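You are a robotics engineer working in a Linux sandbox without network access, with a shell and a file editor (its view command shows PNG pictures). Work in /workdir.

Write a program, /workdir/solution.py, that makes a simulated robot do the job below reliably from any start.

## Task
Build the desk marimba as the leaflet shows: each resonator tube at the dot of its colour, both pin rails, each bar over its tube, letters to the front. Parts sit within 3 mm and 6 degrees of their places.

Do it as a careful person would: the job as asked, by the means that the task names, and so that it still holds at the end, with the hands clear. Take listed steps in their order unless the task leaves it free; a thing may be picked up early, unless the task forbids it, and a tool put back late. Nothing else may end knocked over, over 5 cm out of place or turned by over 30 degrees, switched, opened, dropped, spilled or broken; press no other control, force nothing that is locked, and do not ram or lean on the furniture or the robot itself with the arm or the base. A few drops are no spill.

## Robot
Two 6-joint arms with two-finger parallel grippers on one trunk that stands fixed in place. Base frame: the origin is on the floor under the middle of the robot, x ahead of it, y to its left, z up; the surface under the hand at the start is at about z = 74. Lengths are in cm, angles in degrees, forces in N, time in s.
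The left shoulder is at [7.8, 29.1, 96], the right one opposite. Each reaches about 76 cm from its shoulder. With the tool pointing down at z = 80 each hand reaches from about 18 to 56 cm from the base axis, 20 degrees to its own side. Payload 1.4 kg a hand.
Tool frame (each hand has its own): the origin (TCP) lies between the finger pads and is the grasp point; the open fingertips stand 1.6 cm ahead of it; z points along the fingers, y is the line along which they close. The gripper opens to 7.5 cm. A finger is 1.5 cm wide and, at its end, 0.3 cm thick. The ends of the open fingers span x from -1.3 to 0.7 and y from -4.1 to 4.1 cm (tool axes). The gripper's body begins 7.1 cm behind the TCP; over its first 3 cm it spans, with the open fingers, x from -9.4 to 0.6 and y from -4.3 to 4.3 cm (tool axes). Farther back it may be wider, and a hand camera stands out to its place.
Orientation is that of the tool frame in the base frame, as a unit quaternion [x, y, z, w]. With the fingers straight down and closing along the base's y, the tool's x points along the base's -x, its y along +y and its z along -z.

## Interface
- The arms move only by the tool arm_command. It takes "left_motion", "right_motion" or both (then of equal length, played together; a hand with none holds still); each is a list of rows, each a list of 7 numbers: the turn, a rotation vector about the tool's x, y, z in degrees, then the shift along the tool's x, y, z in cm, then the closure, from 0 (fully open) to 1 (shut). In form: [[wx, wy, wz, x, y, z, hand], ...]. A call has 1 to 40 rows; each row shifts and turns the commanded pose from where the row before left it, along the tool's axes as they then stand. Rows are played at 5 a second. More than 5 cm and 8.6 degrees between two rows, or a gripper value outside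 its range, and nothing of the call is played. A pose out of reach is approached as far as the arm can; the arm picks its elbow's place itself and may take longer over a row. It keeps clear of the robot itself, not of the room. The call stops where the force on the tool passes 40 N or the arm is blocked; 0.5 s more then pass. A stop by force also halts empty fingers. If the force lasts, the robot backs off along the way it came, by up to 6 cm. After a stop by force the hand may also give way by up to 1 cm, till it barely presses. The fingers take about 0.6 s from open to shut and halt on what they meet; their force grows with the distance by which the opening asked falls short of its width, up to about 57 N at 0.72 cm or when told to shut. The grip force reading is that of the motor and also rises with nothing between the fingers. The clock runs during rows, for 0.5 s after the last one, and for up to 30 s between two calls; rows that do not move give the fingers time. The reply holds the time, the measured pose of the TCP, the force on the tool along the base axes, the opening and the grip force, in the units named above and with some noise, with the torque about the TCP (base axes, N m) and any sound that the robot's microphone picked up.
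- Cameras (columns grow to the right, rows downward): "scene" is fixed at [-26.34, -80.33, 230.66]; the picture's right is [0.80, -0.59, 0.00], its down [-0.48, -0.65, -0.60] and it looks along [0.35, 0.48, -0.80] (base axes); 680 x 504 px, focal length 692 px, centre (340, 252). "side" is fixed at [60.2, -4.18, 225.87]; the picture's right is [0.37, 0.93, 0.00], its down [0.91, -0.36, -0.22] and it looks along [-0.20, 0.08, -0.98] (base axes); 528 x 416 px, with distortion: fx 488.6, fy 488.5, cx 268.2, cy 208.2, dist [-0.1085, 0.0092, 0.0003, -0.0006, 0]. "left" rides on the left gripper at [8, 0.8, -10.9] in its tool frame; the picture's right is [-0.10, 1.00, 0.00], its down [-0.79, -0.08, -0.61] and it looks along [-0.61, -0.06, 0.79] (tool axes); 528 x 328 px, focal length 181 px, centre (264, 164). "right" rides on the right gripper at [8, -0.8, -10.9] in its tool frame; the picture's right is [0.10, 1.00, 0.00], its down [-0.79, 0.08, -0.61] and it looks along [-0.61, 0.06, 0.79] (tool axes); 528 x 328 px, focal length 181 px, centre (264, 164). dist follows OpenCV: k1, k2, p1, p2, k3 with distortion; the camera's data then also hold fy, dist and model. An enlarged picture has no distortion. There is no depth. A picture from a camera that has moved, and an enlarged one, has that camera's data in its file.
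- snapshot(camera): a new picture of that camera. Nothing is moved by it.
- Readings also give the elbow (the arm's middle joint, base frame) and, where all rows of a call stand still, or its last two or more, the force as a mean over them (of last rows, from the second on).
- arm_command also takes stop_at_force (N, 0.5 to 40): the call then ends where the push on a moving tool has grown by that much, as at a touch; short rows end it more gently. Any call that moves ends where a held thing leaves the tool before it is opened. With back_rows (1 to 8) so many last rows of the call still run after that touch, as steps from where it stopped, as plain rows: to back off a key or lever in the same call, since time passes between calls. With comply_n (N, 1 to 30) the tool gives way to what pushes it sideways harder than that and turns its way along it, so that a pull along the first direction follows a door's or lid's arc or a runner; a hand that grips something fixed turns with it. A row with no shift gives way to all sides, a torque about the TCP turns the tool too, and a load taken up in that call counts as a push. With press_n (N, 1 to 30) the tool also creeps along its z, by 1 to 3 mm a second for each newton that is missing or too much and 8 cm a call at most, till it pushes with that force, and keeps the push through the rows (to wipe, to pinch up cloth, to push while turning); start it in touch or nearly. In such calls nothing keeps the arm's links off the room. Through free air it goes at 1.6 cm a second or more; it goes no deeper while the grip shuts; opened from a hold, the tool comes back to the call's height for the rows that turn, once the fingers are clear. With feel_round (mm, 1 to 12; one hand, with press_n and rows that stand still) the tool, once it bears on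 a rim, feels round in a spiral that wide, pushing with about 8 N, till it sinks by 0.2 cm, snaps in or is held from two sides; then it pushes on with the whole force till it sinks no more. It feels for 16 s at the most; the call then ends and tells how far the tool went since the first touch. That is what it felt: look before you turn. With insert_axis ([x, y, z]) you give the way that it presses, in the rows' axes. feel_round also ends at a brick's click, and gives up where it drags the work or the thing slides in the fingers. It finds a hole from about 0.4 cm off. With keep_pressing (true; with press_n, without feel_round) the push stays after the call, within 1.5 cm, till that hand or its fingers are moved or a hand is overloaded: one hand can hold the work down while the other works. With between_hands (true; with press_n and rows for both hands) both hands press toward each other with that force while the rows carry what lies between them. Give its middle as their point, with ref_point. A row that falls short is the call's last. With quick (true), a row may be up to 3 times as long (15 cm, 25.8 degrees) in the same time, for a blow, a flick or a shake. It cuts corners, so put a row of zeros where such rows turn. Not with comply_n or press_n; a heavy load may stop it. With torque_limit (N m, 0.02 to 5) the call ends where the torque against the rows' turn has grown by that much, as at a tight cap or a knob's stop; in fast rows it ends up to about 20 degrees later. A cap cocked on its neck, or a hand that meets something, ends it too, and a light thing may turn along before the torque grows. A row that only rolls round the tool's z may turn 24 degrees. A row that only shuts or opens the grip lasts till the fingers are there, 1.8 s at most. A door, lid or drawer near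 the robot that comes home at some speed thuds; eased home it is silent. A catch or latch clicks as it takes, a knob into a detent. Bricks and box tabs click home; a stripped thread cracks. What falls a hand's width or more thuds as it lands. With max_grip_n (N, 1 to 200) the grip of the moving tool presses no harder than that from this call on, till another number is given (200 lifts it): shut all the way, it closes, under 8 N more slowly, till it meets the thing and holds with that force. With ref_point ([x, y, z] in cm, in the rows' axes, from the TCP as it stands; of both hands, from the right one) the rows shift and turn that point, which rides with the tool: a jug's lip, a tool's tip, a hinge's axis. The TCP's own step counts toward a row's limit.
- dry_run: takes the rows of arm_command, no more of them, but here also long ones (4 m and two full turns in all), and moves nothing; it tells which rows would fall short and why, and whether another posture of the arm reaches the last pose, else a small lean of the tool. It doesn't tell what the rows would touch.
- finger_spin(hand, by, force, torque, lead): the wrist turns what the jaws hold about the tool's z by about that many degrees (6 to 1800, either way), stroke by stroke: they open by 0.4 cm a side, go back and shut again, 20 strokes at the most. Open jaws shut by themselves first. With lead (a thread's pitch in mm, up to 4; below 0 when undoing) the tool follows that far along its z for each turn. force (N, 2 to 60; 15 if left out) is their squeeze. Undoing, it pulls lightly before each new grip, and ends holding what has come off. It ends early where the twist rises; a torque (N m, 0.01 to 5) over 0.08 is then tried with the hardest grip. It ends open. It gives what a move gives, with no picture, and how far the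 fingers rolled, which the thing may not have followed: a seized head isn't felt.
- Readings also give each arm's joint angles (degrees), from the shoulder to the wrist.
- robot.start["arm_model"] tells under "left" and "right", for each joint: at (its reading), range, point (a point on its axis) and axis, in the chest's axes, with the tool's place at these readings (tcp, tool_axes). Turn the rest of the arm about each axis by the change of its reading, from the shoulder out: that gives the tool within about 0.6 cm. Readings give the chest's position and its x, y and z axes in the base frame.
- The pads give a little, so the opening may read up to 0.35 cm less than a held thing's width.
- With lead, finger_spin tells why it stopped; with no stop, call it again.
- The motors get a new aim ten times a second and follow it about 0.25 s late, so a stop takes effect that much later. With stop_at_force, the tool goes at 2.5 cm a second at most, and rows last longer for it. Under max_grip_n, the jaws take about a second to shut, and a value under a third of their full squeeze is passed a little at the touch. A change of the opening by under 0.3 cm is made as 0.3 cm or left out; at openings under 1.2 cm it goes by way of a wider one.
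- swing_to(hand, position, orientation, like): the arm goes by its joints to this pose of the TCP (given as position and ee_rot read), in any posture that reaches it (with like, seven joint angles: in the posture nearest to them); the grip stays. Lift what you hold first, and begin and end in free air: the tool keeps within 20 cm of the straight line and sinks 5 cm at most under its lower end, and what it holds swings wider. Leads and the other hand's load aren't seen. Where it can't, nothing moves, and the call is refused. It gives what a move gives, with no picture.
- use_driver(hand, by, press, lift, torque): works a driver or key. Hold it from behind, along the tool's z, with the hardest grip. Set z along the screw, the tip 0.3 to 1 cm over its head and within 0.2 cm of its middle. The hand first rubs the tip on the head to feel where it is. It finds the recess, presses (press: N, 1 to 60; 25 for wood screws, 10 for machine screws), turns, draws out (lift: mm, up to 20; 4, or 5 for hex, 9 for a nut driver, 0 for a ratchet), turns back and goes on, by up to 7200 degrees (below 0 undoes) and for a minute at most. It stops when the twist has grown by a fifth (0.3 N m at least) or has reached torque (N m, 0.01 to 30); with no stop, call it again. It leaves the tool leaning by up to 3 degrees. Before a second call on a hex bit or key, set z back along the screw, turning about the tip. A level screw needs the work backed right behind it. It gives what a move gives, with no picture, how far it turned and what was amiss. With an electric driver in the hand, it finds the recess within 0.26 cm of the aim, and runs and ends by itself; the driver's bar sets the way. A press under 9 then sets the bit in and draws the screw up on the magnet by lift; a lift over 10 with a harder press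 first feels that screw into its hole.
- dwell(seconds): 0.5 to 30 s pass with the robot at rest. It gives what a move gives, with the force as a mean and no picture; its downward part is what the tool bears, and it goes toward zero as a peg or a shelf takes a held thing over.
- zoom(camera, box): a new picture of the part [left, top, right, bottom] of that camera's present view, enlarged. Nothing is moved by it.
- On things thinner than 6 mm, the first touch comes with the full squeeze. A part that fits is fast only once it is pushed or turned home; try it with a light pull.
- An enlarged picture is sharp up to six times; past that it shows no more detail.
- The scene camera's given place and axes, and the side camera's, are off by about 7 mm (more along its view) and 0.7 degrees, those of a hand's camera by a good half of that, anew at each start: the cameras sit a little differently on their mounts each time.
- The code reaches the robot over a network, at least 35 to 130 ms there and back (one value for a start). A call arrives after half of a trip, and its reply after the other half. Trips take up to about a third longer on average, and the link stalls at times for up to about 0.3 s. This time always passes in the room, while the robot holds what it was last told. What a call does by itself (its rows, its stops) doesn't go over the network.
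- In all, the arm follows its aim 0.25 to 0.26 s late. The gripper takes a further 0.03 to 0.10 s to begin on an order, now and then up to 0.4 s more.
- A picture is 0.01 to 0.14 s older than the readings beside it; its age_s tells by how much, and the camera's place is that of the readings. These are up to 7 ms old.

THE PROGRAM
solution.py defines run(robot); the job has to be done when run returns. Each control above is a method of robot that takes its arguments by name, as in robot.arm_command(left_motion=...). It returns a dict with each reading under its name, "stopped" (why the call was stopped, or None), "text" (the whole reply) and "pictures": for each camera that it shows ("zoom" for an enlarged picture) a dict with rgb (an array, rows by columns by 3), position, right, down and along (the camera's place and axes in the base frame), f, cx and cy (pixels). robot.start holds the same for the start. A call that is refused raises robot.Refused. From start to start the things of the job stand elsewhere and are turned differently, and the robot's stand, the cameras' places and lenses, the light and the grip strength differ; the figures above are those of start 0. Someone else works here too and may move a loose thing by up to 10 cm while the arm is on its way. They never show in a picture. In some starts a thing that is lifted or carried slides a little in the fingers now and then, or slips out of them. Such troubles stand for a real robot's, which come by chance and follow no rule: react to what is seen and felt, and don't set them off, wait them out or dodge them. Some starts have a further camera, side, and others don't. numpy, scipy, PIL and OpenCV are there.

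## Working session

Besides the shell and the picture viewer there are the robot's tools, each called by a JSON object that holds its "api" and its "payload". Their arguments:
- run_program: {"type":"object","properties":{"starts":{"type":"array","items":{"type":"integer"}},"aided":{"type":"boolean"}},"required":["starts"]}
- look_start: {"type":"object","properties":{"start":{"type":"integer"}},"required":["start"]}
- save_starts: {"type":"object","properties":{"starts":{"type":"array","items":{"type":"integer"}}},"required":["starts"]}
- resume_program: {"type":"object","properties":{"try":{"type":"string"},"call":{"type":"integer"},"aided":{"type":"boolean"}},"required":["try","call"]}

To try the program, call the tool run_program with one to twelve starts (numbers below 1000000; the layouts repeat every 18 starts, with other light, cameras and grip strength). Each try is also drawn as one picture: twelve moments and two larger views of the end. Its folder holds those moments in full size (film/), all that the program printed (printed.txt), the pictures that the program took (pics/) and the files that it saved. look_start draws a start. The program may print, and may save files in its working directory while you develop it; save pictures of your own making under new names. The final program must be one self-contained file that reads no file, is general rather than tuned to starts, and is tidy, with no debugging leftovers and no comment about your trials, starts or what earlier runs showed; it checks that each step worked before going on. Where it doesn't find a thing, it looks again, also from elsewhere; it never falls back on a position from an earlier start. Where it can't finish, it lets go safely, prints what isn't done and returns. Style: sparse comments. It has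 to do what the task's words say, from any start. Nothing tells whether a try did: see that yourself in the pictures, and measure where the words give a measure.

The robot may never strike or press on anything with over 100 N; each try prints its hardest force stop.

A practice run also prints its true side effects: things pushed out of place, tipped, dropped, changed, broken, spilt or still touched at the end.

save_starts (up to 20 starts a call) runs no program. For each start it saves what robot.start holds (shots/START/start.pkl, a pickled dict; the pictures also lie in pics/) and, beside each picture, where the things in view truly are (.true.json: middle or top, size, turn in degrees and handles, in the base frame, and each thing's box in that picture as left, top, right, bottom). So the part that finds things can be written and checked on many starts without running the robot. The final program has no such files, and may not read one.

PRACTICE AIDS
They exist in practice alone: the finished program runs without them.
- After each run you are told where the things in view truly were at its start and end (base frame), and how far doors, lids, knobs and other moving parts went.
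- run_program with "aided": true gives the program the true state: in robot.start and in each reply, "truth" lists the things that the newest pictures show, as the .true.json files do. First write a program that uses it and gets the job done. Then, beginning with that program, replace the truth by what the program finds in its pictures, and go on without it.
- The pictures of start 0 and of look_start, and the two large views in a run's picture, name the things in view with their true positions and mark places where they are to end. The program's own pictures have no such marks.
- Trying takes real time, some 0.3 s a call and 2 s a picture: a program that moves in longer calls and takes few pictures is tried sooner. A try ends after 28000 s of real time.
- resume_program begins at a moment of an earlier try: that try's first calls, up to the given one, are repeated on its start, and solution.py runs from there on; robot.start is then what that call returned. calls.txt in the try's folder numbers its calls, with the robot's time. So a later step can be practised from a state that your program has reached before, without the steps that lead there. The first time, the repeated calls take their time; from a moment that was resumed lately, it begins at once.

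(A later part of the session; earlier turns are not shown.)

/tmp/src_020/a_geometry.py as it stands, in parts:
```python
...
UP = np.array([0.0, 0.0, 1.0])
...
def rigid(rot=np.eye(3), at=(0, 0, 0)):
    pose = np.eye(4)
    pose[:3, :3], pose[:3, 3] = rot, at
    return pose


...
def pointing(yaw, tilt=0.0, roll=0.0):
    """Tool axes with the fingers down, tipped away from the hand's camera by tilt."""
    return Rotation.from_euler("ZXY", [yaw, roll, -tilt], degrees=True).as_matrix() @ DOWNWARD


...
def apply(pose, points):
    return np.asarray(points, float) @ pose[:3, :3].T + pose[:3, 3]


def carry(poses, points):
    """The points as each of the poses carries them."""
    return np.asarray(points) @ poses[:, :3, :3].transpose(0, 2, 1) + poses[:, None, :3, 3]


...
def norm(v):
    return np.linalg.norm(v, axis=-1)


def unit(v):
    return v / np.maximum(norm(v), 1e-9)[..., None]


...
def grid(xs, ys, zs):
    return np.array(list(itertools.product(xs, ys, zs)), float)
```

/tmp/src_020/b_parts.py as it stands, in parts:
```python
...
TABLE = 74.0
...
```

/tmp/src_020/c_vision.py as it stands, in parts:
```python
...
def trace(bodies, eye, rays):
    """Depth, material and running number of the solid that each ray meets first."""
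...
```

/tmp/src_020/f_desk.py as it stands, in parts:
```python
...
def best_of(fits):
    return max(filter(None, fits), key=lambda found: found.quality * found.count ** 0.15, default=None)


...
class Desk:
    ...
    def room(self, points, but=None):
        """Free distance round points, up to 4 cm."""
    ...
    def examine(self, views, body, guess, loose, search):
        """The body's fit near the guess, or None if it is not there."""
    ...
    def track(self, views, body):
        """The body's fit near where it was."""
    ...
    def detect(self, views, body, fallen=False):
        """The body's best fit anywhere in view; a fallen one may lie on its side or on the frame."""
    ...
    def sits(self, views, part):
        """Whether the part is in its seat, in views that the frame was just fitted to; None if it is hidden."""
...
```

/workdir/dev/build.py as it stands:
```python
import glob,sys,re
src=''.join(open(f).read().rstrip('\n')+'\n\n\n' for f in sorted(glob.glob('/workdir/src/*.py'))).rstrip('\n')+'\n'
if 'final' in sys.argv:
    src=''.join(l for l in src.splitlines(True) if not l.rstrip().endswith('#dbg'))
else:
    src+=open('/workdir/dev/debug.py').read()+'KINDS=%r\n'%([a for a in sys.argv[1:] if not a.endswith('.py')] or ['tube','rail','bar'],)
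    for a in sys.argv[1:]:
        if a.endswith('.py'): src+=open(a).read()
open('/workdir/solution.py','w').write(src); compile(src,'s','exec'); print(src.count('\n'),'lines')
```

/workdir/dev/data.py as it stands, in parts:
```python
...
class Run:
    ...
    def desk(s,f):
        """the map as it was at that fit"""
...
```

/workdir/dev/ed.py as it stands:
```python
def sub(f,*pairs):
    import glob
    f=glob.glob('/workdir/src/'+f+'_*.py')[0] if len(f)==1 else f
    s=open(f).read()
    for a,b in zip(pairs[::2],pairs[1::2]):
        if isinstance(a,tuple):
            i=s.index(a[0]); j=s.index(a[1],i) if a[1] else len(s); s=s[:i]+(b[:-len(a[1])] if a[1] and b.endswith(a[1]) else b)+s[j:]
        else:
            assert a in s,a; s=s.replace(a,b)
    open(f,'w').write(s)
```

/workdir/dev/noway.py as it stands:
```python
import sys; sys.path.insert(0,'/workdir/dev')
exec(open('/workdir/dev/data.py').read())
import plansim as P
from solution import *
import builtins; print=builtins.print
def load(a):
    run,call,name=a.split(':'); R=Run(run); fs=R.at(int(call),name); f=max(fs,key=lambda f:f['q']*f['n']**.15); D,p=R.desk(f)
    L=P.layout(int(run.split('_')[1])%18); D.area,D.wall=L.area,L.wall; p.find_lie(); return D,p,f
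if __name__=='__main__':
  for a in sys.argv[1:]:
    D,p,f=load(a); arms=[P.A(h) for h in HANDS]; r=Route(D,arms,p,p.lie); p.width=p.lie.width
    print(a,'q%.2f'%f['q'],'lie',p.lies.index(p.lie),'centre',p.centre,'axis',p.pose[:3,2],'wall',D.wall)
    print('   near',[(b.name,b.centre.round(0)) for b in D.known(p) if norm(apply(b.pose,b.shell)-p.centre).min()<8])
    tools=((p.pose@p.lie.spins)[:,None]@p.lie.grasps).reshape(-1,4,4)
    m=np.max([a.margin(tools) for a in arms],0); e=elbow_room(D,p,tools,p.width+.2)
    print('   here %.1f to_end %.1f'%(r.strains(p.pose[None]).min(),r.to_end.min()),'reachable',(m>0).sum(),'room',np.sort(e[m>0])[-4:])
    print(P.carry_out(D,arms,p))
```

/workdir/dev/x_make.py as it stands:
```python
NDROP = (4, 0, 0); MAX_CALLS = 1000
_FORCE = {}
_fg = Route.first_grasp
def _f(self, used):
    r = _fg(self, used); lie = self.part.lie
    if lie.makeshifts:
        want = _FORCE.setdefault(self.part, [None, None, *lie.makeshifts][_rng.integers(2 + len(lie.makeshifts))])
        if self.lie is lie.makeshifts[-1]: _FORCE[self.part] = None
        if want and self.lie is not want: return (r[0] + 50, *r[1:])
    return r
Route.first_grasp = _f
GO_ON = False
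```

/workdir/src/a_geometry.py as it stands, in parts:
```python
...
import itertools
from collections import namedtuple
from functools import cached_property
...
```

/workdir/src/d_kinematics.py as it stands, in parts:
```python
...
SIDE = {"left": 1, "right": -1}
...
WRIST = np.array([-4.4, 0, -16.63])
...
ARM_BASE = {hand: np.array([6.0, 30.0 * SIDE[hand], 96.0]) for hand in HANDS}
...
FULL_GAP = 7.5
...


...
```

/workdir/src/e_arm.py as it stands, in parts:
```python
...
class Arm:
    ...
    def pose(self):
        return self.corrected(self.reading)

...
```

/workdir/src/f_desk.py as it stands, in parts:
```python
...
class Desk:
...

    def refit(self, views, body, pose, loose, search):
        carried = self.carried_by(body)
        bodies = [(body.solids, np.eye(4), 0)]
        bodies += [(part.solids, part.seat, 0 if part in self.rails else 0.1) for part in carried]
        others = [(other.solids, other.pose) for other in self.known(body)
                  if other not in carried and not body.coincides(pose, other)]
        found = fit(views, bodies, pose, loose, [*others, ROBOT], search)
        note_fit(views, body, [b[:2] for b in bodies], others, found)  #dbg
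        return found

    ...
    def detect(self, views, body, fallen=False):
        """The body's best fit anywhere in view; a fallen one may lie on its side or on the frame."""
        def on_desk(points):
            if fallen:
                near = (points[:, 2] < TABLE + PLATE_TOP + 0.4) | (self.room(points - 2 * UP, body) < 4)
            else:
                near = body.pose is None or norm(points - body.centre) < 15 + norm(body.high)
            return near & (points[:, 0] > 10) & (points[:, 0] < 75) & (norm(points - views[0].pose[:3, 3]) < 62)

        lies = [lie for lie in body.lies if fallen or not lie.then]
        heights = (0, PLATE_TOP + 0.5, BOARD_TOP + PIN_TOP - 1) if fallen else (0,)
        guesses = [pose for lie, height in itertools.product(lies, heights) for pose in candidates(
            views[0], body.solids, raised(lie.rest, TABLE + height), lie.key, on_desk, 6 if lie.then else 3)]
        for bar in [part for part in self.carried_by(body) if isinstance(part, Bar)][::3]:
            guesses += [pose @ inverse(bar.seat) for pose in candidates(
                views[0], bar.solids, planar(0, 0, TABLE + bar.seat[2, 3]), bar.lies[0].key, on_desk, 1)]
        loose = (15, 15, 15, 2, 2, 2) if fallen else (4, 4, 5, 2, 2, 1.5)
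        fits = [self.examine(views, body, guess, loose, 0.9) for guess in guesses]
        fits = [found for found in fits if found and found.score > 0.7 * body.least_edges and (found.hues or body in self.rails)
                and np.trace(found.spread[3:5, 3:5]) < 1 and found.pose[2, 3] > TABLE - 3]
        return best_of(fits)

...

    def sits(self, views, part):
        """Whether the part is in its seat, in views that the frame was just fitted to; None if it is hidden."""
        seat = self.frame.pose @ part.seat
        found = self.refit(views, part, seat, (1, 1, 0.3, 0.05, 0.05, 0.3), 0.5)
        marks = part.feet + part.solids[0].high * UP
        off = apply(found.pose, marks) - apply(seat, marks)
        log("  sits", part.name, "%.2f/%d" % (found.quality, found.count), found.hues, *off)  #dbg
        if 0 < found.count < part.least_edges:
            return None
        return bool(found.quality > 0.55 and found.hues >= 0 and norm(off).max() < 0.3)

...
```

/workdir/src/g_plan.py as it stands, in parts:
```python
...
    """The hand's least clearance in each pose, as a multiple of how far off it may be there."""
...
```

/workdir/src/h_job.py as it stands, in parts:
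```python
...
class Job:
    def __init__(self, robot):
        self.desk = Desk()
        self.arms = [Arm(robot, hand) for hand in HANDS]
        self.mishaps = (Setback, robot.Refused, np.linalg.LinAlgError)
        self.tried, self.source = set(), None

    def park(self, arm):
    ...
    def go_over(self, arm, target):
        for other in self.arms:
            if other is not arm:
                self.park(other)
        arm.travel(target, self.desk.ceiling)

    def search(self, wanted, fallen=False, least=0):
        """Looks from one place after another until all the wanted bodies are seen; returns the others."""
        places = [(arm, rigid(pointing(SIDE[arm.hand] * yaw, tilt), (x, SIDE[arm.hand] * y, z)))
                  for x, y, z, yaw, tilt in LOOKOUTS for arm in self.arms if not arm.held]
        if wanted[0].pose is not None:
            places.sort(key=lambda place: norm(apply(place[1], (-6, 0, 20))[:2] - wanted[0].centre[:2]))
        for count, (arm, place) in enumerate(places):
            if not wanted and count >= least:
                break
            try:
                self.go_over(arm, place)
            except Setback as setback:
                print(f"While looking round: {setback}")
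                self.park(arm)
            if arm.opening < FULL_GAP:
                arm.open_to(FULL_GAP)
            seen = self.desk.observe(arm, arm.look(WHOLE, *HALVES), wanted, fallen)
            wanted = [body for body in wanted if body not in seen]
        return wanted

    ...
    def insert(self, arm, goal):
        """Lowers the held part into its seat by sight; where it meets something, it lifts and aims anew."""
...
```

View /tmp/a.png

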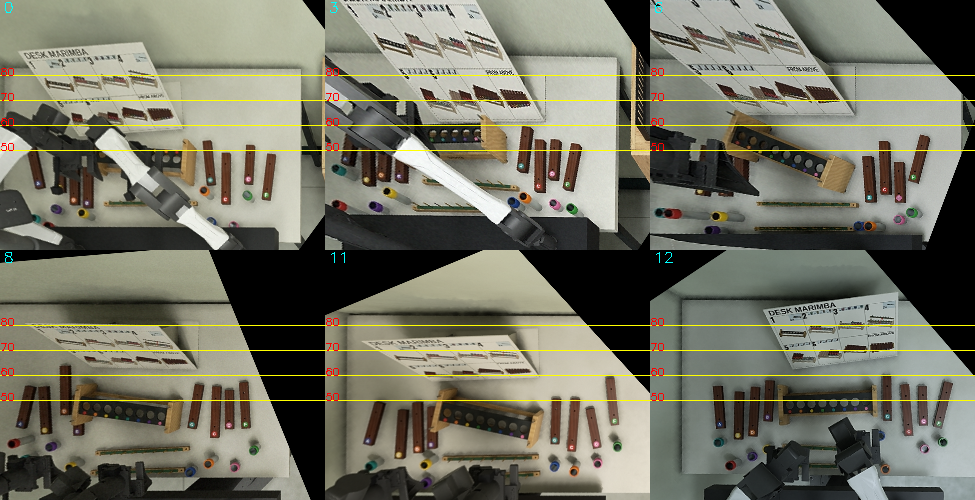

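```bash
cd /workdir; python3 - <<'EOF'
import sys; sys.path.insert(0,'dev')
from ed import sub
sub('e','        closure = 1 - self.opening / FULL_GAP\n','        closure = max(1 - self.opening / FULL_GAP, 0)\n')
sub('h','''                return part.width + extra
''','''                return min(part.width + extra, FULL_GAP)
''')
sub('d','''def finger(side''','''def wrist_motor(hand, poses):
    """Points near the end of the motor that stands out from the wrist, for each tool pose."""
    wrist = carry(poses, [WRIST])[:, 0]
    side = unit(np.cross(UP, wrist - ARM_BASE[hand]))
    hinge = unit(np.cross(poses[:, :3, 2], side))
    return wrist[:, None] + grid([8.3], (-2, 0, 2), (-2, 0, 2)) @ np.stack([hinge, side, np.cross(hinge, side)], 1)


def finger(side''')
sub('g','def elbow_room(desk, part, tools, gap):','def elbow_room(desk, hand, part, tools, gap):',
'''    plate = 0.3''','''    motor = 1.5 * (desk.room(wrist_motor(hand, tools), part).min(1) - 2)
    plate = 0.3''',
'.min(1), wrist, plate], 0)','.min(1), wrist, motor, plate], 0)',
'elbow_room(self.desk, self.part, low','elbow_room(self.desk, arm.hand, self.part, low')
EOF
grep -n "elbow_room" dev/*.py; cat dev/plansim.py | head -70; cat dev/bench_detect.py | head -50
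```

```text
dev/noway.py:15:    m=np.max([a.margin(tools) for a in arms],0); e=elbow_room(D,p,tools,p.width+.2)
"""plansim.py threshold layouts...  |  plansim.py fall kind count layouts..."""
import sys,pickle,time; sys.path.insert(0,'/workdir')
from solution import *
import builtins; print=builtins.print
L=pickle.load(open('/workdir/dev/layouts.pkl','rb'))
class A(Arm):
    def __init__(s,h): s.hand=h; s.postures,s.errors,s.weights=np.zeros((0,6)),np.zeros((0,3)),np.zeros((0,3))
def layout(s):
    d=Desk()
    for b in [d.frame,*d.parts]: b.pose=L[s][b.name]@(planar(0,0,0,-90) if b in d.rails else np.eye(4)) if L[s][b.name] is not None else None
    if s in (0,2,7,9,16): d.rails[1].pose=planar({0:18.5,2:20,7:17.9,9:23,16:19}[s],d.rails[0].pose[1,3],TABLE,90)
    if s==14: d.bars[7].pose=planar(45,-45,TABLE,-90)
    d.area=cv2.convexHull(np.vstack([apply(b.pose,b.shell) for b in d.known()])[:,:2].astype(np.float32))[:,0]
    d.wall=d.frame.pose[1,3]+60; d.middle=d.frame.pose[:3,3].copy()
    return d
def carry_out(d,arms,p,stop=lambda p:False):
    txt=''; worst=0
    for i in range(8):
        p.find_lie()
        if stop(p): return txt,worst,i
        try:
            r,arm,p.pose,g=plan(d,arms,p,[]); arm.grip=inverse(g); c1=r.strain(arm,p.pose@g,3); goal=r.goal(arm)
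        except Setback as e: return txt+' NOWAY',99,i
        seat=goal.final and not p.lie.then
        end=goal.pose@(lowering(p,goal.tip,g)[0] if goal.tip else g)
        c2=r.strain(arm,raised(end,.4*seat),p.entry+2 if seat else 3); worst=max(worst,c1,c2)
        txt+=('' if r.lie is p.lie else ' M%d'%p.lie.makeshifts.index(r.lie))+' %s[%s c%.0f>%s c%.0f tip%d]'%(arm.hand[0],show(p.pose@g),c1,show(end),c2,goal.tip); p.pose=goal.pose
        if seat: return txt,worst,i+1
    return txt,99,8
if __name__=='__main__':
  fall=sys.argv[1]=='fall'
  for s in map(int,sys.argv[4 if fall else 2:]):
    d=layout(s); arms=[A(h) for h in HANDS]; t0=time.time(); out=[]; moves=0; rng=np.random.default_rng(s)
    rails=sorted(d.rails,key=lambda r:-(d.frame.pose@r.seat)[0,3]); rails[0].pose,rails[1].pose=sorted((r.pose for r in rails),key=lambda p:-p[0,3])
    if fall:
        kind=[p for p in d.tubes+rails+d.bars if sys.argv[2] in p.name]; pick=list(rng.choice(kind,int(sys.argv[3])))
    for p in d.tubes+rails+d.bars:
        if fall:
            home=p.pose
            for _ in range(pick.count(p)):
                for _ in range(500):
                    lie=rng.choice(p.lies[1:]); yaw=rng.uniform(0,360) if p in d.tubes else heading(home[:3,0])+rng.normal()*8+180*rng.integers(2)
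                    p.pose=planar(*(home[:3,3]+rng.normal(size=3)*(3,3,0)),yaw)@lie.rest; pts=apply(p.pose,p.shell)
                    if d.room(pts,p).min()>.1 and pts[:,0].min()>15: break
                t0=time.time(); txt,worst,n=carry_out(d,arms,p,lambda p:not p.lie.then)
                print(s,p.name,p.lies.index(lie),'n',n,'worst %.0f %.0fs'%(worst,time.time()-t0),re.sub(r'\.\d| r-?0','',txt) if (re:=__import__('re')) else '',show(p.pose) if worst==99 else '',flush=True)
        else:
            txt,worst,n=carry_out(d,arms,p); moves+=n
            if worst>float(sys.argv[1]) or n>2: out.append(p.name[:3]+p.name.split()[1][0].upper()+__import__('re').sub(r'\.\d| r-?0| tip0','',txt))
        p.seated=True; d.move(d.frame,d.frame.pose)
    if not fall: print(s,'moves',moves,'%.0fs'%(time.time()-t0),' | '.join(out),flush=True)
"""recall of detect() against the map, on whole views"""
exec(open('/workdir/dev/data.py').read())
import time,re
from multiprocessing import Pool
def one(run):
    R=Run(run); out=[]; L=open(rundir(run)+'/log.txt').read().splitlines()
    calls=[int(l.split()[0]) for l in L if ' observe ' in l]
    end=next((int(l.split()[0]) for l in L if ' map ' in l),calls[-1])
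    first=R.desk(R.at(end+(2 if end<calls[-1] else 0))[0])[0]
    for c in [c for c in calls if c<=end][:8]+[c for c in calls if c>end][::9]:
        f=R.at(c)[0]; V=R.views(f)
        if abs(V[0].f-181)>25: continue
        D=first if c<=end else R.desk(f)[0]
        for b in [D.frame,*D.parts]:
            if b.seated or (c>end and b.name==f['name'] and f['q']<.6): continue
            true=b.pose; n=0
            if true is not None:
                if true[2,3]>76: continue
                e=S.visible_edges(V[0],[(b.solids,true)],[(o.solids,o.pose) for o in D.known(b)]+[S.ROBOT]); n=len(e.points)
                key=(e.inner<8).sum() if b not in D.rails else 99
                vis=n>1.6*b.least_edges and key>=6 and S.norm(b.centre-V[0].pose[:3,3])<50
            else: vis=None
            b.pose=None; r=D.detect(V,b); b.pose=true
            d=None if not r else 99 if true is None else S.norm((r.pose-true)[:2,3])
            out.append((run,c,b.name,vis,d,r and round(r.quality,2),r and S.show(r.pose)))
    return out
t=time.time(); O=sum(Pool(2).map(one,sys.argv[1:] or ['13_0','13_1','13_5','13_12','13_7','13_17'],1),[])
for k in ('frame','tube','rail','bar'):
    v=[o for o in O if k in o[2] and o[3]]; print(k,len(v),'hit',sum(o[4] is not None and o[4]<5 for o in v),'q',np.percentile([o[5] for o in v if o[5]],(0,5,50)))
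print('miss',*[f'{o[0]}:{o[1]}:{o[2]};' for o in O if o[3] and o[4] is None])
print('wrong',*[f'{o[0]}:{o[1]}:{o[2]} {o[4]:.0f} {o[5]} {o[6]};' for o in O if o[4] is not None and o[4]>=5],'%.0fs'%(time.time()-t))
```

```bash
cd /workdir; dev/lg 20_11 40 130 200 '!!|plan|observe|TEXT' | head -24
```

```text
41 observe right level [.69 .38 .33] | frame .78/712 [-.17 .13 -.01] | rear rail .91/837 [-.77 -.49 .18] | front rail .81/1091 [-1.09 .24 .21] | blue tube .84/81 [-.01 .39 -.92] | orange tube .99/103 
46 observe left level [.69 -. -.01] | frame .87/823 [-. .17 .01] | yellow bar .96/297 [-.34 .07 -.18] | orange bar .85/316 [-.64 -.37 -.06] | blue bar 1.00/308 [.47 -.17 .04] | purple bar .88/246 [.19
51 observe right level [-.18 -.43 .15] | green tube .92/40 [-.65 .5 -.39] | pink bar .85/344 [.6 -.6 -.04] | frame .72/883 [-.13 .37 .02] | red bar .98/340 [.98 -.16 .04] | green bar .72/263 [1.09 -.2
51 plan red tube 0 left (20.0 36.6 81.6 y-15 t-10 r0) makeshift 0 totals [3.27]
54 observe left level [.06 .05 .1] | red tube 1.00/37 [.04 .56 .] | purple tube .84/31 [.33 .24 -.05] | yellow bar .97/49 [-.08 .31 .08] | orange bar .94/31 [-.42 .61 .12]
56 observe left level [-.92 .5 -.03] | red tube 1.00/46 [.33 .42 .07] | purple tube .87/34 [.84 .01 -.13] | teal tube .92/42 [.88 .47 -.18] | front rail .72/149 [3.33 -1.31 -.27] | rear rail .87/228 [
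58 observe left level [-. .38 .21] | red tube 1.00/58 [-.09 .16 .06] | purple tube .92/52 [.13 .1 -.04] | teal tube 1.00/65 [-.39 -.36 -.04]
62 !! DROP red tube 5 29
63 TEXT heard: thud
63 !! red tube: the red tube slipped out
74 observe left level [.36 -.16 -.15] | frame .84/1617 [.06 -.02 .01] | rear rail .91/434 [1.92 -.31 1.34] | purple bar .95/148 [.07 .24 -.11] | orange bar .83/146 [-.67 -.26 -.23]
78 observe left level [.17 -.29 -.19] | frame .86/1016 [.08 .05 .01] | purple bar .90/181 [-.12 -2.02 -.28] | orange bar .75/187 [-.85 -.14 -.13] | red tube .80/33 [-19.13 -19.71 20.97]
78 plan red tube 2 left (52.7 16.9 90.6 y-29 t19 r8) makeshift 0 totals [7.41]
80 observe left level [.76 .9 .14] | frame .86/395 [.07 .06 .01]
82 observe left level [.07 .12 .03] | frame .85/653 [.01 .01 .]
82 !! red tube: the red tube is not where it was
87 observe left level [-.01 -.1 .02] | frame .85/1627 [.06 -.01 .01] | rear rail .89/481 [1.64 -.39 1.05] | purple bar .95/147 [.74 -.04 -.14] | orange bar .83/150 [.35 -.13 -.18]
91 observe left level [.16 -.13 -.07] | frame .88/983 [.12 .04 .01] | orange bar .74/200 [-.83 -.53 -.09] | purple bar .89/200 [.03 -1.17 -.16] | blue bar 1.00/107 [.28 -.08 -.03] | red tube .94/32 [-
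91 plan red tube 2 left (52.2 16.3 90.2 y-1 t26 r20) makeshift 0 totals [7.35]
93 observe left level [. . .]
95 observe left level [. . .]
95 !! red tube: the red tube is not where it was
100 observe left level [.1 .09 .02] | frame .84/1660 [.08 -.03 .01] | rear rail .91/491 [1.64 -.27 1.09] | purple bar .95/152 [.18 -.14 -.19] | orange bar .82/154 [-.06 -.55 -.22]
104 observe left level [.03 -.22 -.1] | frame .86/1012 [.09 .02 .01] | purple bar .91/191 [.28 -1.2 -.21] | orange bar .76/189 [-.59 .09 -.09] | red tube .81/32 [-20.11 -21.22 21.42]
```

```bash
cd /workdir; python3 - <<'EOF'
import sys; sys.path.insert(0,'dev')
from ed import sub
sub('f',('        fits = [self.examine(views, body, guess, loose, 0.9) for guess in guesses]','    def sits('),
'''        fits = filter(None, (self.examine(views, body, guess, loose, 0.9) for guess in guesses))
        return best_of(filter(credible, fits))

    def recover(self, views, part):
        """The best fit of a part that may have fallen."""
        kept = part.pose is not None and self.supported(part, part.pose) and self.track(views, part)
        return best_of([kept, self.detect(views, part), self.detect(views, part, fallen=True)])

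''',
'''        lies = [lie for lie in body.lies if fallen or not lie.then]
''','''        def credible(found):
            return (found.score > 0.7 * body.least_edges and (found.hues or body in self.rails)
                    and np.trace(found.spread[3:5, 3:5]) < 1 and found.pose[2, 3] > TABLE - 3
                    and (not fallen or self.supported(body, found.pose)))

        lies = [lie for lie in body.lies if fallen or not lie.then]
''',
'''    def refit(self''','''    def supported(self, part, pose):
        shell = apply(pose, part.shell)
        return min(shell[:, 2].min() - TABLE, self.room(shell, part).min()) < 2.5

    def refit(self''')
sub('h',('    def search(self','            try:\n                self.go_over(arm, place)'),
'''    def search(self, wanted, fallen=False, least=0):
        """Looks from one place after another until all the wanted bodies are seen; returns the others.

        Places near where a body was come first, unless it has been sought from there before.
        """
        first = wanted[0]
        order = [i for i, (arm, _) in enumerate(self.lookouts) if not arm.held]
        if first.pose is not None:
            aims = [apply(place, (-6, 0, 20)) - first.centre for _, place in self.lookouts]
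            order.sort(key=lambda i: norm(aims[i][:2]) + 8 * self.sought[first, i] ** 2)
        for count, i in enumerate(order):
            if not wanted and count >= least:
                break
            arm, place = self.lookouts[i]
            self.sought[first, i] += 1
''',
'''        self.tried, self.source = set(), None
''','''        self.lookouts = [(arm, rigid(pointing(SIDE[arm.hand] * yaw, tilt), (x, SIDE[arm.hand] * y, z)))
                         for x, y, z, yaw, tilt in LOOKOUTS for arm in self.arms]
        self.tried, self.sought, self.source = set(), Counter(), None
''')
sub('a','from collections import namedtuple','from collections import Counter, namedtuple')
sub('dev/noway.py','e=elbow_room(D,p,tools,p.width+.2)',"e=elbow_room(D,'left',p,tools,p.width+.2)")
EOF
python3 dev/build.py tube dev/x_drop.py dev/x_make.py; (python3 dev/plansim.py 12 0 1 2 3 4 5 6 7 8 & python3 dev/plansim.py 12 9 10 11 12 13 14 15 16 17; wait) | cut -c1-200; python3 dev/plansim.py fall tube 2 3 6 11 12 | cut -c1-220
```

```text
1770 lines
9 moves 20 12s 
10 moves 20 18s 
11 moves 19 6s 
0 moves 27 36s 
1 moves 19 7s 
12 moves 21 11s 
13 moves 19 4s 
2 moves 21 10s 
14 moves 20 11s 
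3 moves 20 12s 
4 moves 19 5s 
5 moves 21 15s 
6 moves 22 13s 
7 moves 18 5s purB l[(38 23 76 y-1 t10 r-8) c3>(37 -9 85 y0 t10 r-8) c22]
15 moves 26 46s 
8 moves 21 10s 
16 moves 21 10s 
17 moves 21 15s 
3 red tube 1 n 2 worst 1 4s  l[(22 56 76 y82 t10) c0>(39 7 76 y-90 t10) c1 tip0] r[(39 6 76 y90 t41) c0>(38 8 81 y165 t-46) c1 tip0] 
3 purple tube 1 n 2 worst 0 8s  M1 l[(24 45 77 y6 t-0) c0>(29 39 77 y-0 t-0) c0 tip0] l[(29 41 76 y90 t-35) c0>(38 8 77 y-45 t47) c0 tip0] 
6 green tube 1 n 2 worst 1 7s  r[(25 -36 76 y-25 t-0) c1>(33 6 76 y60 t-0) c1 tip0] r[(33 6 76 y60 t34) c1>(25 -25 79 y-45 t-44) c0 tip8] 
6 teal tube 2 n 2 worst 5 4s  l[(20 51 76 y7 t41) c1>(35 7 77 y75 t-34) c1 tip20] r[(34 6 76 y75 t34) c5>(25 -25 78 y-45 t-43) c1 tip8] 
11 orange tube 2 n 3 worst 3 5s  r[(23 -31 76 y-83 t41) c3>(20 -31 77 y-0 t-32) c0 tip20] r[(20 -31 76 y-0 t-28) c0>(32 -6 76 y90 t-28) c1 tip0] r[(32 -7 76 y90 t34) c1>(25 -30 80 y90 t-53) c1 tip0] 
11 orange tube 1 n 2 worst 0 5s  r[(27 -34 76 y-65 t-0) c0>(32 -1 76 y90 t-0) c0 tip0] r[(32 -1 76 y90 t-20) c0>(36 10 80 y75 t59) c0 tip8] 
12 yellow tube 2 n 3 worst 1 7s  r[(26 21 76 y121 t41) c1>(24 -29 77 y75 t-33) c0 tip20] M1 r[(24 -27 77 y-15 t-0) c1>(36 -9 77 y-0 t-0) c1 tip0] r[(36 -12 76 y90 t27) c1>(22 -19 79 y-45 t-51) c0 tip8] 
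12 teal tube 2 n 3 worst 1 8s  l[(25 43 76 y-30 t41) c1>(35 -12 77 y-165 t-34) c1 tip20] r[(35 -12 76 y15 t10) c0>(36 -9 76 y90 t10) c1 tip0] r[(36 -8 76 y90 t-28) c0>(35 -7 78 y30 t49) c0 tip8] 
```

{"api": "run_program", "payload": {"starts": [0,2,3,6,7,9,11,13], "aided": true}}

```text
start 0: the program ran to its end; ended at 1012 s after 655 calls; force stops 0; side effects: none; picture: runs/021_start0/film.png
truly, at the start (base frame, cm): marimba frame middle [44.8, 10.1, 78.9], turned 86.0 degrees; resonator tube middle [17.8, 45.5, 77.7], turned -97.0 degrees; tone bar middle [39.0, -20.8, 74.7], turned -90.0 degrees; resonator tube middle [32.1, -14.3, 77.2], turned -78.0 degrees; tone bar middle [38.1, 40.0, 74.7], turned -89.0 degrees; resonator tube middle [23.5, 33.5, 76.8], turned -90.0 degrees; tone bar middle [42.7, 45.8, 74.7], turned -88.0 degrees; resonator tube middle [30.9, -30.7, 76.6], turned -103.0 degrees; tone bar middle [39.7, -38.0, 74.7], turned -97.0 degrees; resonator tube middle [21.6, 53.2, 76.3], turned -123.0 degrees; tone bar middle [45.3, -14.0, 74.7], turned -84.0 degrees; resonator tube middle [20.8, -16.0, 76.0], turned -78.0 degrees; tone bar middle [43.2, 55.6, 74.7], turned -77.0 degrees; resonator tube middle [25.9, 45.8, 75.7], turned -69.0 degrees; tone bar middle [35.2, 34.6, 74.7], turned -90.0 degrees; resonator tube middle [19.5, -24.7, 75.6], turned -95.0 degrees
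truly, at the end (base frame, cm): marimba frame middle [44.8, 10.1, 78.9], turned 86.0 degrees; resonator tube middle [43.8, -4.1, 79.1], turned -78.0 degrees; tone bar middle [39.0, -20.8, 74.7], turned -90.0 degrees; resonator tube middle [44.2, -0.2, 79.6], turned -98.0 degrees; tone bar middle [38.1, 40.0, 74.7], turned -89.0 degrees; resonator tube middle [44.5, 4.1, 80.0], turned 134.0 degrees; tone bar middle [42.7, 45.8, 74.7], turned -88.0 degrees; resonator tube middle [44.7, 8.0, 80.1], turned -68.0 degrees; tone bar middle [39.7, -38.0, 74.7], turned -97.0 degrees; resonator tube middle [45.0, 12.1, 80.5], turned -124.0 degrees; tone bar middle [45.3, -14.0, 74.7], turned -84.0 degrees; resonator tube middle [45.3, 16.2, 80.8], turned -64.0 degrees; tone bar middle [43.2, 55.6, 74.7], turned -77.0 degrees; resonator tube middle [45.6, 20.5, 81.0], turned -40.0 degrees; tone bar middle [35.2, 34.6, 74.7], turned -90.0 degrees; resonator tube middle [45.7, 24.5, 81.2], turned -66.0 degrees
red tube: the fingers did not get round the red tube
red tube: the red tube slipped out
orange tube: the orange tube slipped out
teal tube: the teal tube slipped out
teal tube: the teal tube slipped out
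purple tube: the purple tube slipped out
purple tube: the purple tube is not where it was
Not in place: rear rail, front rail, red bar, orange bar, yellow bar, green bar, teal bar,

start 2: the program ran to its end; ended at 913 s after 602 calls; force stops 0; side effects: none; picture: runs/021_start2/film.png
truly, at the start (base frame, cm): marimba frame middle [47.3, -4.7, 78.9], turned -90.0 degrees; resonator tube middle [30.7, 31.5, 77.7], turned -95.0 degrees; tone bar middle [56.5, -36.2, 74.7], turned -93.0 degrees; resonator tube middle [28.0, -30.2, 77.2], turned -76.0 degrees; tone bar middle [51.7, 25.0, 74.7], turned -94.0 degrees; resonator tube middle [38.5, 18.0, 76.8], turned -84.0 degrees; tone bar middle [49.3, 31.7, 74.7], turned -90.0 degrees; resonator tube middle [39.3, -55.1, 76.6], turned -58.0 degrees; tone bar middle [59.6, -50.7, 74.7], turned -89.0 degrees; resonator tube middle [30.5, 37.3, 76.3], turned -60.0 degrees; tone bar middle [51.5, -28.1, 74.7], turned -98.0 degrees; resonator tube middle [34.6, -32.8, 76.0], turned -109.0 degrees; tone bar middle [47.1, 39.6, 74.7], turned -109.0 degrees; resonator tube middle [29.6, 21.7, 75.7], turned -94.0 degrees; tone bar middle [54.1, 19.1, 74.7], turned -90.0 degrees; resonator tube middle [34.2, -41.2, 75.6], turned -96.0 degrees
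truly, at the end (base frame, cm): marimba frame middle [47.3, -4.7, 78.9], turned -90.0 degrees; resonator tube middle [47.1, 9.7, 79.1], turned -8.0 degrees; tone bar middle [56.5, -36.2, 74.7], turned -93.0 degrees; resonator tube middle [47.3, 5.5, 79.6], turned -72.0 degrees; tone bar middle [51.8, 24.9, 74.7], turned -94.0 degrees; resonator tube middle [47.3, 1.5, 80.0], turned -98.0 degrees; tone bar middle [49.3, 31.7, 74.7], turned -90.0 degrees; resonator tube middle [47.4, -2.8, 80.1], turned 61.0 degrees; tone bar middle [59.6, -50.7, 74.7], turned -89.0 degrees; resonator tube middle [47.2, -6.7, 80.5], turned -164.0 degrees; tone bar middle [51.5, -28.1, 74.7], turned -98.0 degrees; resonator tube middle [47.4, -11.0, 80.8], turned -28.0 degrees; tone bar middle [47.1, 39.6, 74.7], turned -109.0 degrees; resonator tube middle [47.4, -15.1, 81.0], turned -103.0 degrees; tone bar middle [54.1, 19.1, 74.7], turned -90.0 degrees; resonator tube middle [47.5, -19.2, 81.2], turned -119.0 degrees
red tube: the red tube slipped out
red tube: the red tube is not held as it should be
green tube: the green tube slipped out
teal tube: the teal tube slipped out
pink tube: the pink tube slipped out
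Not in place: rear rail, front rail, red bar, orange bar, yellow bar, green bar, teal bar,

start 3: the program ran to its end; ended at 805 s after 543 calls; force stops 0; side effects: none; picture: runs/021_start3/film.png
truly, at the start (base frame, cm): marimba frame middle [50.0, 16.1, 78.9], turned -88.0 degrees; resonator tube middle [22.8, 53.1, 77.7], turned -99.0 degrees; tone bar middle [43.5, -16.2, 74.7], turned -90.0 degrees; resonator tube middle [27.3, -15.2, 77.2], turned -88.0 degrees; tone bar middle [46.7, 45.2, 74.7], turned -92.0 degrees; resonator tube middle [29.1, 37.0, 76.8], turned -99.0 degrees; tone bar middle [44.4, 51.6, 74.7], turned -87.0 degrees; resonator tube middle [24.0, -32.0, 76.6], turned -92.0 degrees; tone bar middle [43.2, -29.0, 74.7], turned -100.0 degrees; resonator tube middle [38.4, 58.1, 76.3], turned -64.0 degrees; tone bar middle [50.0, -10.1, 74.7], turned -96.0 degrees; resonator tube middle [27.0, -8.4, 76.0], turned -98.0 degrees; tone bar middle [51.3, 58.6, 74.7], turned -98.0 degrees; resonator tube middle [25.1, 45.4, 75.7], turned -80.0 degrees; tone bar middle [44.5, 38.5, 74.7], turned -90.0 degrees; resonator tube middle [27.1, -23.7, 75.6], turned -77.0 degrees
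truly, at the end (base frame, cm): marimba frame middle [50.0, 16.1, 78.9], turned -88.0 degrees; resonator tube middle [49.5, 30.5, 79.1], turned -47.0 degrees; tone bar middle [43.5, -16.2, 74.7], turned -90.0 degrees; resonator tube middle [49.6, 26.5, 79.6], turned -78.0 degrees; tone bar middle [46.7, 45.2, 74.7], turned -92.0 degrees; resonator tube middle [49.8, 22.2, 80.0], turned -54.0 degrees; tone bar middle [44.4, 51.6, 74.7], turned -87.0 degrees; resonator tube middle [49.8, 18.2, 80.1], turned 174.0 degrees; tone bar middle [43.2, -29.0, 74.7], turned -100.0 degrees; resonator tube middle [50.0, 14.2, 80.5], turned -162.0 degrees; tone bar middle [50.0, -10.1, 74.7], turned -96.0 degrees; resonator tube middle [50.2, 10.0, 80.8], turned -170.0 degrees; tone bar middle [51.3, 58.6, 74.7], turned -98.0 degrees; resonator tube middle [50.3, 6.0, 81.0], turned 137.0 degrees; tone bar middle [44.5, 38.5, 74.7], turned -90.0 degrees; resonator tube middle [50.5, 1.7, 81.2], turned -84.0 degrees
red tube: the red tube slipped out
red tube: the left arm was stopped: stopped in row 19 (left hand): the arm was blocked; th
yellow tube: the yellow tube slipped out
green tube: the green tube slipped out
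blue tube: the blue tube slipped out
Not in place: rear rail, front rail, red bar, orange bar, yellow bar, green bar, teal bar,

start 6: the program ran to its end; ended at 737 s after 474 calls; force stops 0; side effects: none; picture: runs/021_start6/film.png
truly, at the start (base frame, cm): marimba frame middle [44.9, 4.6, 78.9], turned -112.0 degrees; resonator tube middle [23.4, 42.2, 77.7], turned -99.0 degrees; tone bar middle [42.4, -26.5, 74.7], turned -88.0 degrees; resonator tube middle [19.4, -24.8, 77.2], turned -99.0 degrees; tone bar middle [41.0, 34.1, 74.7], turned -89.0 degrees; resonator tube middle [22.7, 29.3, 76.8], turned -73.0 degrees; tone bar middle [40.7, 41.4, 74.7], turned -97.0 degrees; resonator tube middle [24.6, -39.0, 76.6], turned -92.0 degrees; tone bar middle [46.0, -39.5, 74.7], turned -104.0 degrees; resonator tube middle [24.0, 50.9, 76.3], turned -54.0 degrees; tone bar middle [37.9, -20.5, 74.7], turned -86.0 degrees; resonator tube middle [19.6, -19.1, 76.0], turned -104.0 degrees; tone bar middle [43.8, 52.0, 74.7], turned -96.0 degrees; resonator tube middle [17.8, 35.5, 75.7], turned -99.0 degrees; tone bar middle [40.8, 28.1, 74.7], turned -91.0 degrees; resonator tube middle [22.2, -33.0, 75.6], turned -86.0 degrees
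truly, at the end (base frame, cm): marimba frame middle [44.9, 4.6, 78.9], turned -112.0 degrees; resonator tube middle [50.3, 18.1, 79.1], turned 119.0 degrees; tone bar middle [42.4, -26.5, 74.7], turned -88.0 degrees; resonator tube middle [48.8, 14.2, 79.6], turned -7.0 degrees; tone bar middle [41.0, 34.1, 74.7], turned -89.0 degrees; resonator tube middle [47.2, 10.4, 80.0], turned -117.0 degrees; tone bar middle [40.7, 41.4, 74.7], turned -97.0 degrees; resonator tube middle [45.7, 6.6, 80.1], turned 43.0 degrees; tone bar middle [46.0, -39.5, 74.7], turned -104.0 degrees; resonator tube middle [44.2, 2.8, 80.5], turned 165.0 degrees; tone bar middle [37.9, -20.5, 74.7], turned -86.0 degrees; resonator tube middle [42.8, -1.0, 80.8], turned -147.0 degrees; tone bar middle [43.8, 52.0, 74.7], turned -96.0 degrees; resonator tube middle [41.2, -4.9, 81.0], turned 113.0 degrees; tone bar middle [40.8, 28.1, 74.7], turned -91.0 degrees; resonator tube middle [39.5, -8.7, 81.2], turned 29.0 degrees
orange tube: the orange tube slipped out
yellow tube: the yellow tube slipped out
teal tube: the teal tube slipped out
pink tube: the pink tube slipped out
Not in place: rear rail, front rail, red bar, orange bar, yellow bar, green bar, teal bar,

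start 7: the program ran to its end; ended at 1201 s after 750 calls; force stops 0; side effects: none; picture: runs/021_start7/film.png
truly, at the start (base frame, cm): marimba frame middle [37.7, 1.0, 78.9], turned -90.0 degrees; resonator tube middle [23.0, 37.0, 77.7], turned -105.0 degrees; tone bar middle [47.7, -30.3, 74.7], turned -95.0 degrees; resonator tube middle [29.6, -30.0, 77.2], turned -83.0 degrees; tone bar middle [45.9, 28.9, 74.7], turned -91.0 degrees; resonator tube middle [22.2, 23.5, 76.8], turned -102.0 degrees; tone bar middle [38.8, 35.4, 74.7], turned -88.0 degrees; resonator tube middle [22.3, -44.4, 76.6], turned -77.0 degrees; tone bar middle [36.6, -44.2, 74.7], turned -99.0 degrees; resonator tube middle [19.3, 45.9, 76.3], turned -60.0 degrees; tone bar middle [36.7, -22.9, 74.7], turned -89.0 degrees; resonator tube middle [18.5, -24.2, 76.0], turned -95.0 degrees; tone bar middle [41.1, 46.4, 74.7], turned -122.0 degrees; resonator tube middle [24.6, 30.2, 75.7], turned -125.0 degrees; tone bar middle [38.6, 23.3, 74.7], turned -91.0 degrees; resonator tube middle [21.1, -38.1, 75.6], turned -65.0 degrees
truly, at the end (base frame, cm): marimba frame middle [37.6, 0.7, 78.9], turned -89.0 degrees; resonator tube middle [37.3, 15.1, 79.1], turned 136.0 degrees; tone bar middle [47.7, -30.3, 74.7], turned -95.0 degrees; resonator tube middle [37.4, 11.1, 79.6], turned -13.0 degrees; tone bar middle [45.9, 28.9, 74.7], turned -91.0 degrees; resonator tube middle [37.6, 6.9, 80.0], turned 173.0 degrees; tone bar middle [38.8, 35.4, 74.7], turned -88.0 degrees; resonator tube middle [37.5, 2.7, 80.1], turned 63.0 degrees; tone bar middle [36.6, -44.2, 74.7], turned -99.0 degrees; resonator tube middle [37.5, -1.2, 80.5], turned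 153.0 degrees; tone bar middle [36.7, -22.9, 74.7], turned -89.0 degrees; resonator tube middle [37.8, -5.5, 80.8], turned 136.0 degrees; tone bar middle [41.1, 46.4, 74.7], turned -122.0 degrees; resonator tube middle [37.6, -9.4, 81.0], turned -103.0 degrees; tone bar middle [38.9, 23.3, 74.7], turned -90.0 degrees; resonator tube middle [34.3, -20.0, 76.8], turned 51.0 degrees
orange tube: the orange tube slipped out
yellow tube: the yellow tube slipped out
teal tube: the teal tube is not where it was
blue tube: the blue tube slipped out
pink tube: the pink tube slipped out
pink tube: the pink tube is not where it was
pink tube: the pink tube is not where it was
pink tube: the pink tube is not where it was
pink tube: the pink tube is not where it was
pink tube: the pink tube is not where it was
pink tube: the pink tube is not where it was
pink tube: the pink tube is not where it was
pink tube: the pink tube is not where it was
pink tube: the pink tube is not where it was
pink tube: the pink tube is not where it was
pink tube: the pink tube is not where it was
pink tube: the pink tube is not where it was
pink tube: the pink tube is not where it was
pink tube: the pink tube is not where it was
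Stopped: a step of the leaflet could not be finished
Not in place: pink tube, rear rail, front rail, red bar, orange bar, yellow bar, green bar

start 9: the program ran to its end; ended at 968 s after 624 calls; force stops 0; side effects: none; picture: runs/021_start9/film.png
truly, at the start (base frame, cm): marimba frame middle [47.8, -1.9, 78.9], turned -91.0 degrees; resonator tube middle [23.8, 36.2, 77.7], turned -101.0 degrees; tone bar middle [45.5, -30.1, 74.7], turned -91.0 degrees; resonator tube middle [23.1, -33.2, 77.2], turned -82.0 degrees; tone bar middle [52.2, 29.7, 74.7], turned -83.0 degrees; resonator tube middle [30.3, 23.7, 76.8], turned -91.0 degrees; tone bar middle [44.2, 36.5, 74.7], turned -89.0 degrees; resonator tube middle [38.9, -45.2, 76.6], turned -97.0 degrees; tone bar middle [55.1, -47.3, 74.7], turned -113.0 degrees; resonator tube middle [30.1, 35.6, 76.3], turned -113.0 degrees; tone bar middle [45.6, -24.4, 74.7], turned -87.0 degrees; resonator tube middle [32.0, -22.2, 76.0], turned -86.0 degrees; tone bar middle [44.8, 45.6, 74.7], turned -76.0 degrees; resonator tube middle [23.0, 25.4, 75.7], turned -96.0 degrees; tone bar middle [47.3, 22.0, 74.7], turned -84.0 degrees; resonator tube middle [24.8, -39.6, 75.6], turned -113.0 degrees
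truly, at the end (base frame, cm): marimba frame middle [47.8, -1.9, 78.9], turned -92.0 degrees; resonator tube middle [48.2, 12.5, 79.1], turned 141.0 degrees; tone bar middle [45.5, -30.1, 74.7], turned -91.0 degrees; resonator tube middle [47.9, 8.5, 79.6], turned -52.0 degrees; tone bar middle [52.2, 29.7, 74.7], turned -83.0 degrees; resonator tube middle [47.8, 4.4, 80.0], turned -163.0 degrees; tone bar middle [44.2, 36.5, 74.7], turned -89.0 degrees; resonator tube middle [47.8, 0.1, 80.1], turned -9.0 degrees; tone bar middle [55.1, -47.3, 74.7], turned -113.0 degrees; resonator tube middle [47.7, -3.8, 80.5], turned 133.0 degrees; tone bar middle [45.6, -24.4, 74.7], turned -87.0 degrees; resonator tube middle [47.6, -8.1, 80.8], turned -19.0 degrees; tone bar middle [44.8, 45.6, 74.7], turned -76.0 degrees; resonator tube middle [47.6, -12.1, 81.0], turned 112.0 degrees; tone bar middle [47.4, 22.2, 74.7], turned -85.0 degrees; resonator tube middle [47.5, -16.3, 81.2], turned -148.0 degrees
orange tube: the orange tube slipped out
yellow tube: the yellow tube slipped out
purple tube: the purple tube slipped out
pink tube: the pink tube slipped out
Not in place: rear rail, front rail, red bar, orange bar, yellow bar, green bar, teal bar,

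start 11: the program ran to its end; ended at 1216 s after 722 calls; force stops 0; side effects: none; picture: runs/021_start11/film.png
truly, at the start (base frame, cm): marimba frame middle [44.4, 0.7, 78.9], turned -102.0 degrees; resonator tube middle [19.6, 36.2, 77.7], turned -80.0 degrees; tone bar middle [41.1, -30.2, 74.7], turned -94.0 degrees; resonator tube middle [25.5, -31.4, 77.2], turned -77.0 degrees; tone bar middle [40.1, 30.5, 74.7], turned -88.0 degrees; resonator tube middle [27.6, 24.2, 76.8], turned -97.0 degrees; tone bar middle [37.5, 36.9, 74.7], turned -94.0 degrees; resonator tube middle [34.1, -47.4, 76.6], turned -86.0 degrees; tone bar middle [50.3, -45.4, 74.7], turned -84.0 degrees; resonator tube middle [26.5, 45.7, 76.3], turned -83.0 degrees; tone bar middle [42.5, -23.2, 74.7], turned -92.0 degrees; resonator tube middle [26.1, -23.5, 76.0], turned -101.0 degrees; tone bar middle [41.6, 47.6, 74.7], turned -105.0 degrees; resonator tube middle [19.6, 25.8, 75.7], turned -83.0 degrees; tone bar middle [40.0, 24.9, 74.7], turned -90.0 degrees; resonator tube middle [27.0, -39.9, 75.6], turned -74.0 degrees
truly, at the end (base frame, cm): marimba frame middle [44.5, 0.7, 78.9], turned -102.0 degrees; resonator tube middle [47.6, 14.8, 79.1], turned 171.0 degrees; tone bar middle [41.1, -30.2, 74.7], turned -94.0 degrees; resonator tube middle [46.6, 10.7, 79.6], turned 50.0 degrees; tone bar middle [40.1, 30.5, 74.7], turned -88.0 degrees; resonator tube middle [45.7, 6.8, 80.0], turned -169.0 degrees; tone bar middle [37.5, 36.9, 74.7], turned -94.0 degrees; resonator tube middle [44.9, 2.7, 80.1], turned 154.0 degrees; tone bar middle [50.3, -45.4, 74.7], turned -84.0 degrees; resonator tube middle [44.0, -1.2, 80.5], turned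 -105.0 degrees; tone bar middle [42.5, -23.2, 74.7], turned -92.0 degrees; resonator tube middle [43.2, -5.2, 80.8], turned -83.0 degrees; tone bar middle [41.6, 47.6, 74.7], turned -105.0 degrees; resonator tube middle [42.3, -9.3, 81.0], turned -48.0 degrees; tone bar middle [40.0, 24.9, 74.7], turned -90.0 degrees; resonator tube middle [41.4, -13.4, 81.2], turned 44.0 degrees
red tube: the red tube slipped out
green tube: the green tube slipped out
teal tube: the teal tube slipped out
purple tube: the purple tube slipped out
Not in place: rear rail, front rail, red bar, orange bar, yellow bar, green bar, teal bar,

start 13: the program ran to its end; ended at 1083 s after 707 calls; force stops 0; side effects: dm tube7 on the floor; picture: runs/021_start13/film.png
truly, at the start (base frame, cm): marimba frame middle [39.8, 9.8, 78.9], turned -94.0 degrees; resonator tube middle [21.0, 47.4, 77.7], turned -89.0 degrees; tone bar middle [44.1, -21.1, 74.7], turned -85.0 degrees; resonator tube middle [27.4, -21.2, 77.2], turned -91.0 degrees; tone bar middle [40.0, 39.0, 74.7], turned -88.0 degrees; resonator tube middle [19.5, 30.5, 76.8], turned -104.0 degrees; tone bar middle [37.5, 46.5, 74.7], turned -94.0 degrees; resonator tube middle [28.0, -38.5, 76.6], turned -112.0 degrees; tone bar middle [47.8, -33.5, 74.7], turned -94.0 degrees; resonator tube middle [18.0, 54.4, 76.3], turned -103.0 degrees; tone bar middle [48.2, -13.8, 74.7], turned -94.0 degrees; resonator tube middle [32.1, -14.5, 76.0], turned -82.0 degrees; tone bar middle [37.4, 55.0, 74.7], turned -73.0 degrees; resonator tube middle [22.5, 37.5, 75.7], turned -76.0 degrees; tone bar middle [39.5, 33.5, 74.7], turned -90.0 degrees; resonator tube middle [20.0, -25.9, 75.6], turned -127.0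 degrees
truly, at the end (base frame, cm): marimba frame middle [39.8, 9.8, 78.9], turned -94.0 degrees; resonator tube middle [40.9, 24.2, 79.1], turned -66.0 degrees; tone bar middle [44.1, -21.1, 74.7], turned -85.0 degrees; resonator tube middle [40.4, 20.1, 79.6], turned -140.0 degrees; tone bar middle [40.0, 39.0, 74.7], turned -88.0 degrees; resonator tube middle [40.1, 15.8, 80.0], turned 131.0 degrees; tone bar middle [37.5, 46.6, 74.7], turned -95.0 degrees; resonator tube middle [40.0, 11.9, 80.1], turned 2.0 degrees; tone bar middle [47.8, -33.5, 74.7], turned -94.0 degrees; resonator tube middle [39.6, 7.8, 80.5], turned 93.0 degrees; tone bar middle [48.2, -13.8, 74.7], turned -94.0 degrees; resonator tube middle [39.3, 3.6, 80.8], turned -33.0 degrees; tone bar middle [37.4, 55.0, 74.7], turned -73.0 degrees; resonator tube middle [-75.7, 66.9, 1.7], turned 92.0 degrees; tone bar middle [39.5, 33.5, 74.7], turned -90.0 degrees; resonator tube middle [38.9, -4.5, 81.2], turned 10.0 degrees
red tube: the red tube slipped out
red tube: the red tube is not held as it should be
yellow tube: the yellow tube slipped out
yellow tube: the fingers missed the yellow tube
teal tube: the teal tube slipped out
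purple tube: the purple tube slipped out
Stopped: a step of the leaflet could not be finished
Not in place: purple tube, rear rail, front rail, red bar, orange bar, yellow bar, green b
```

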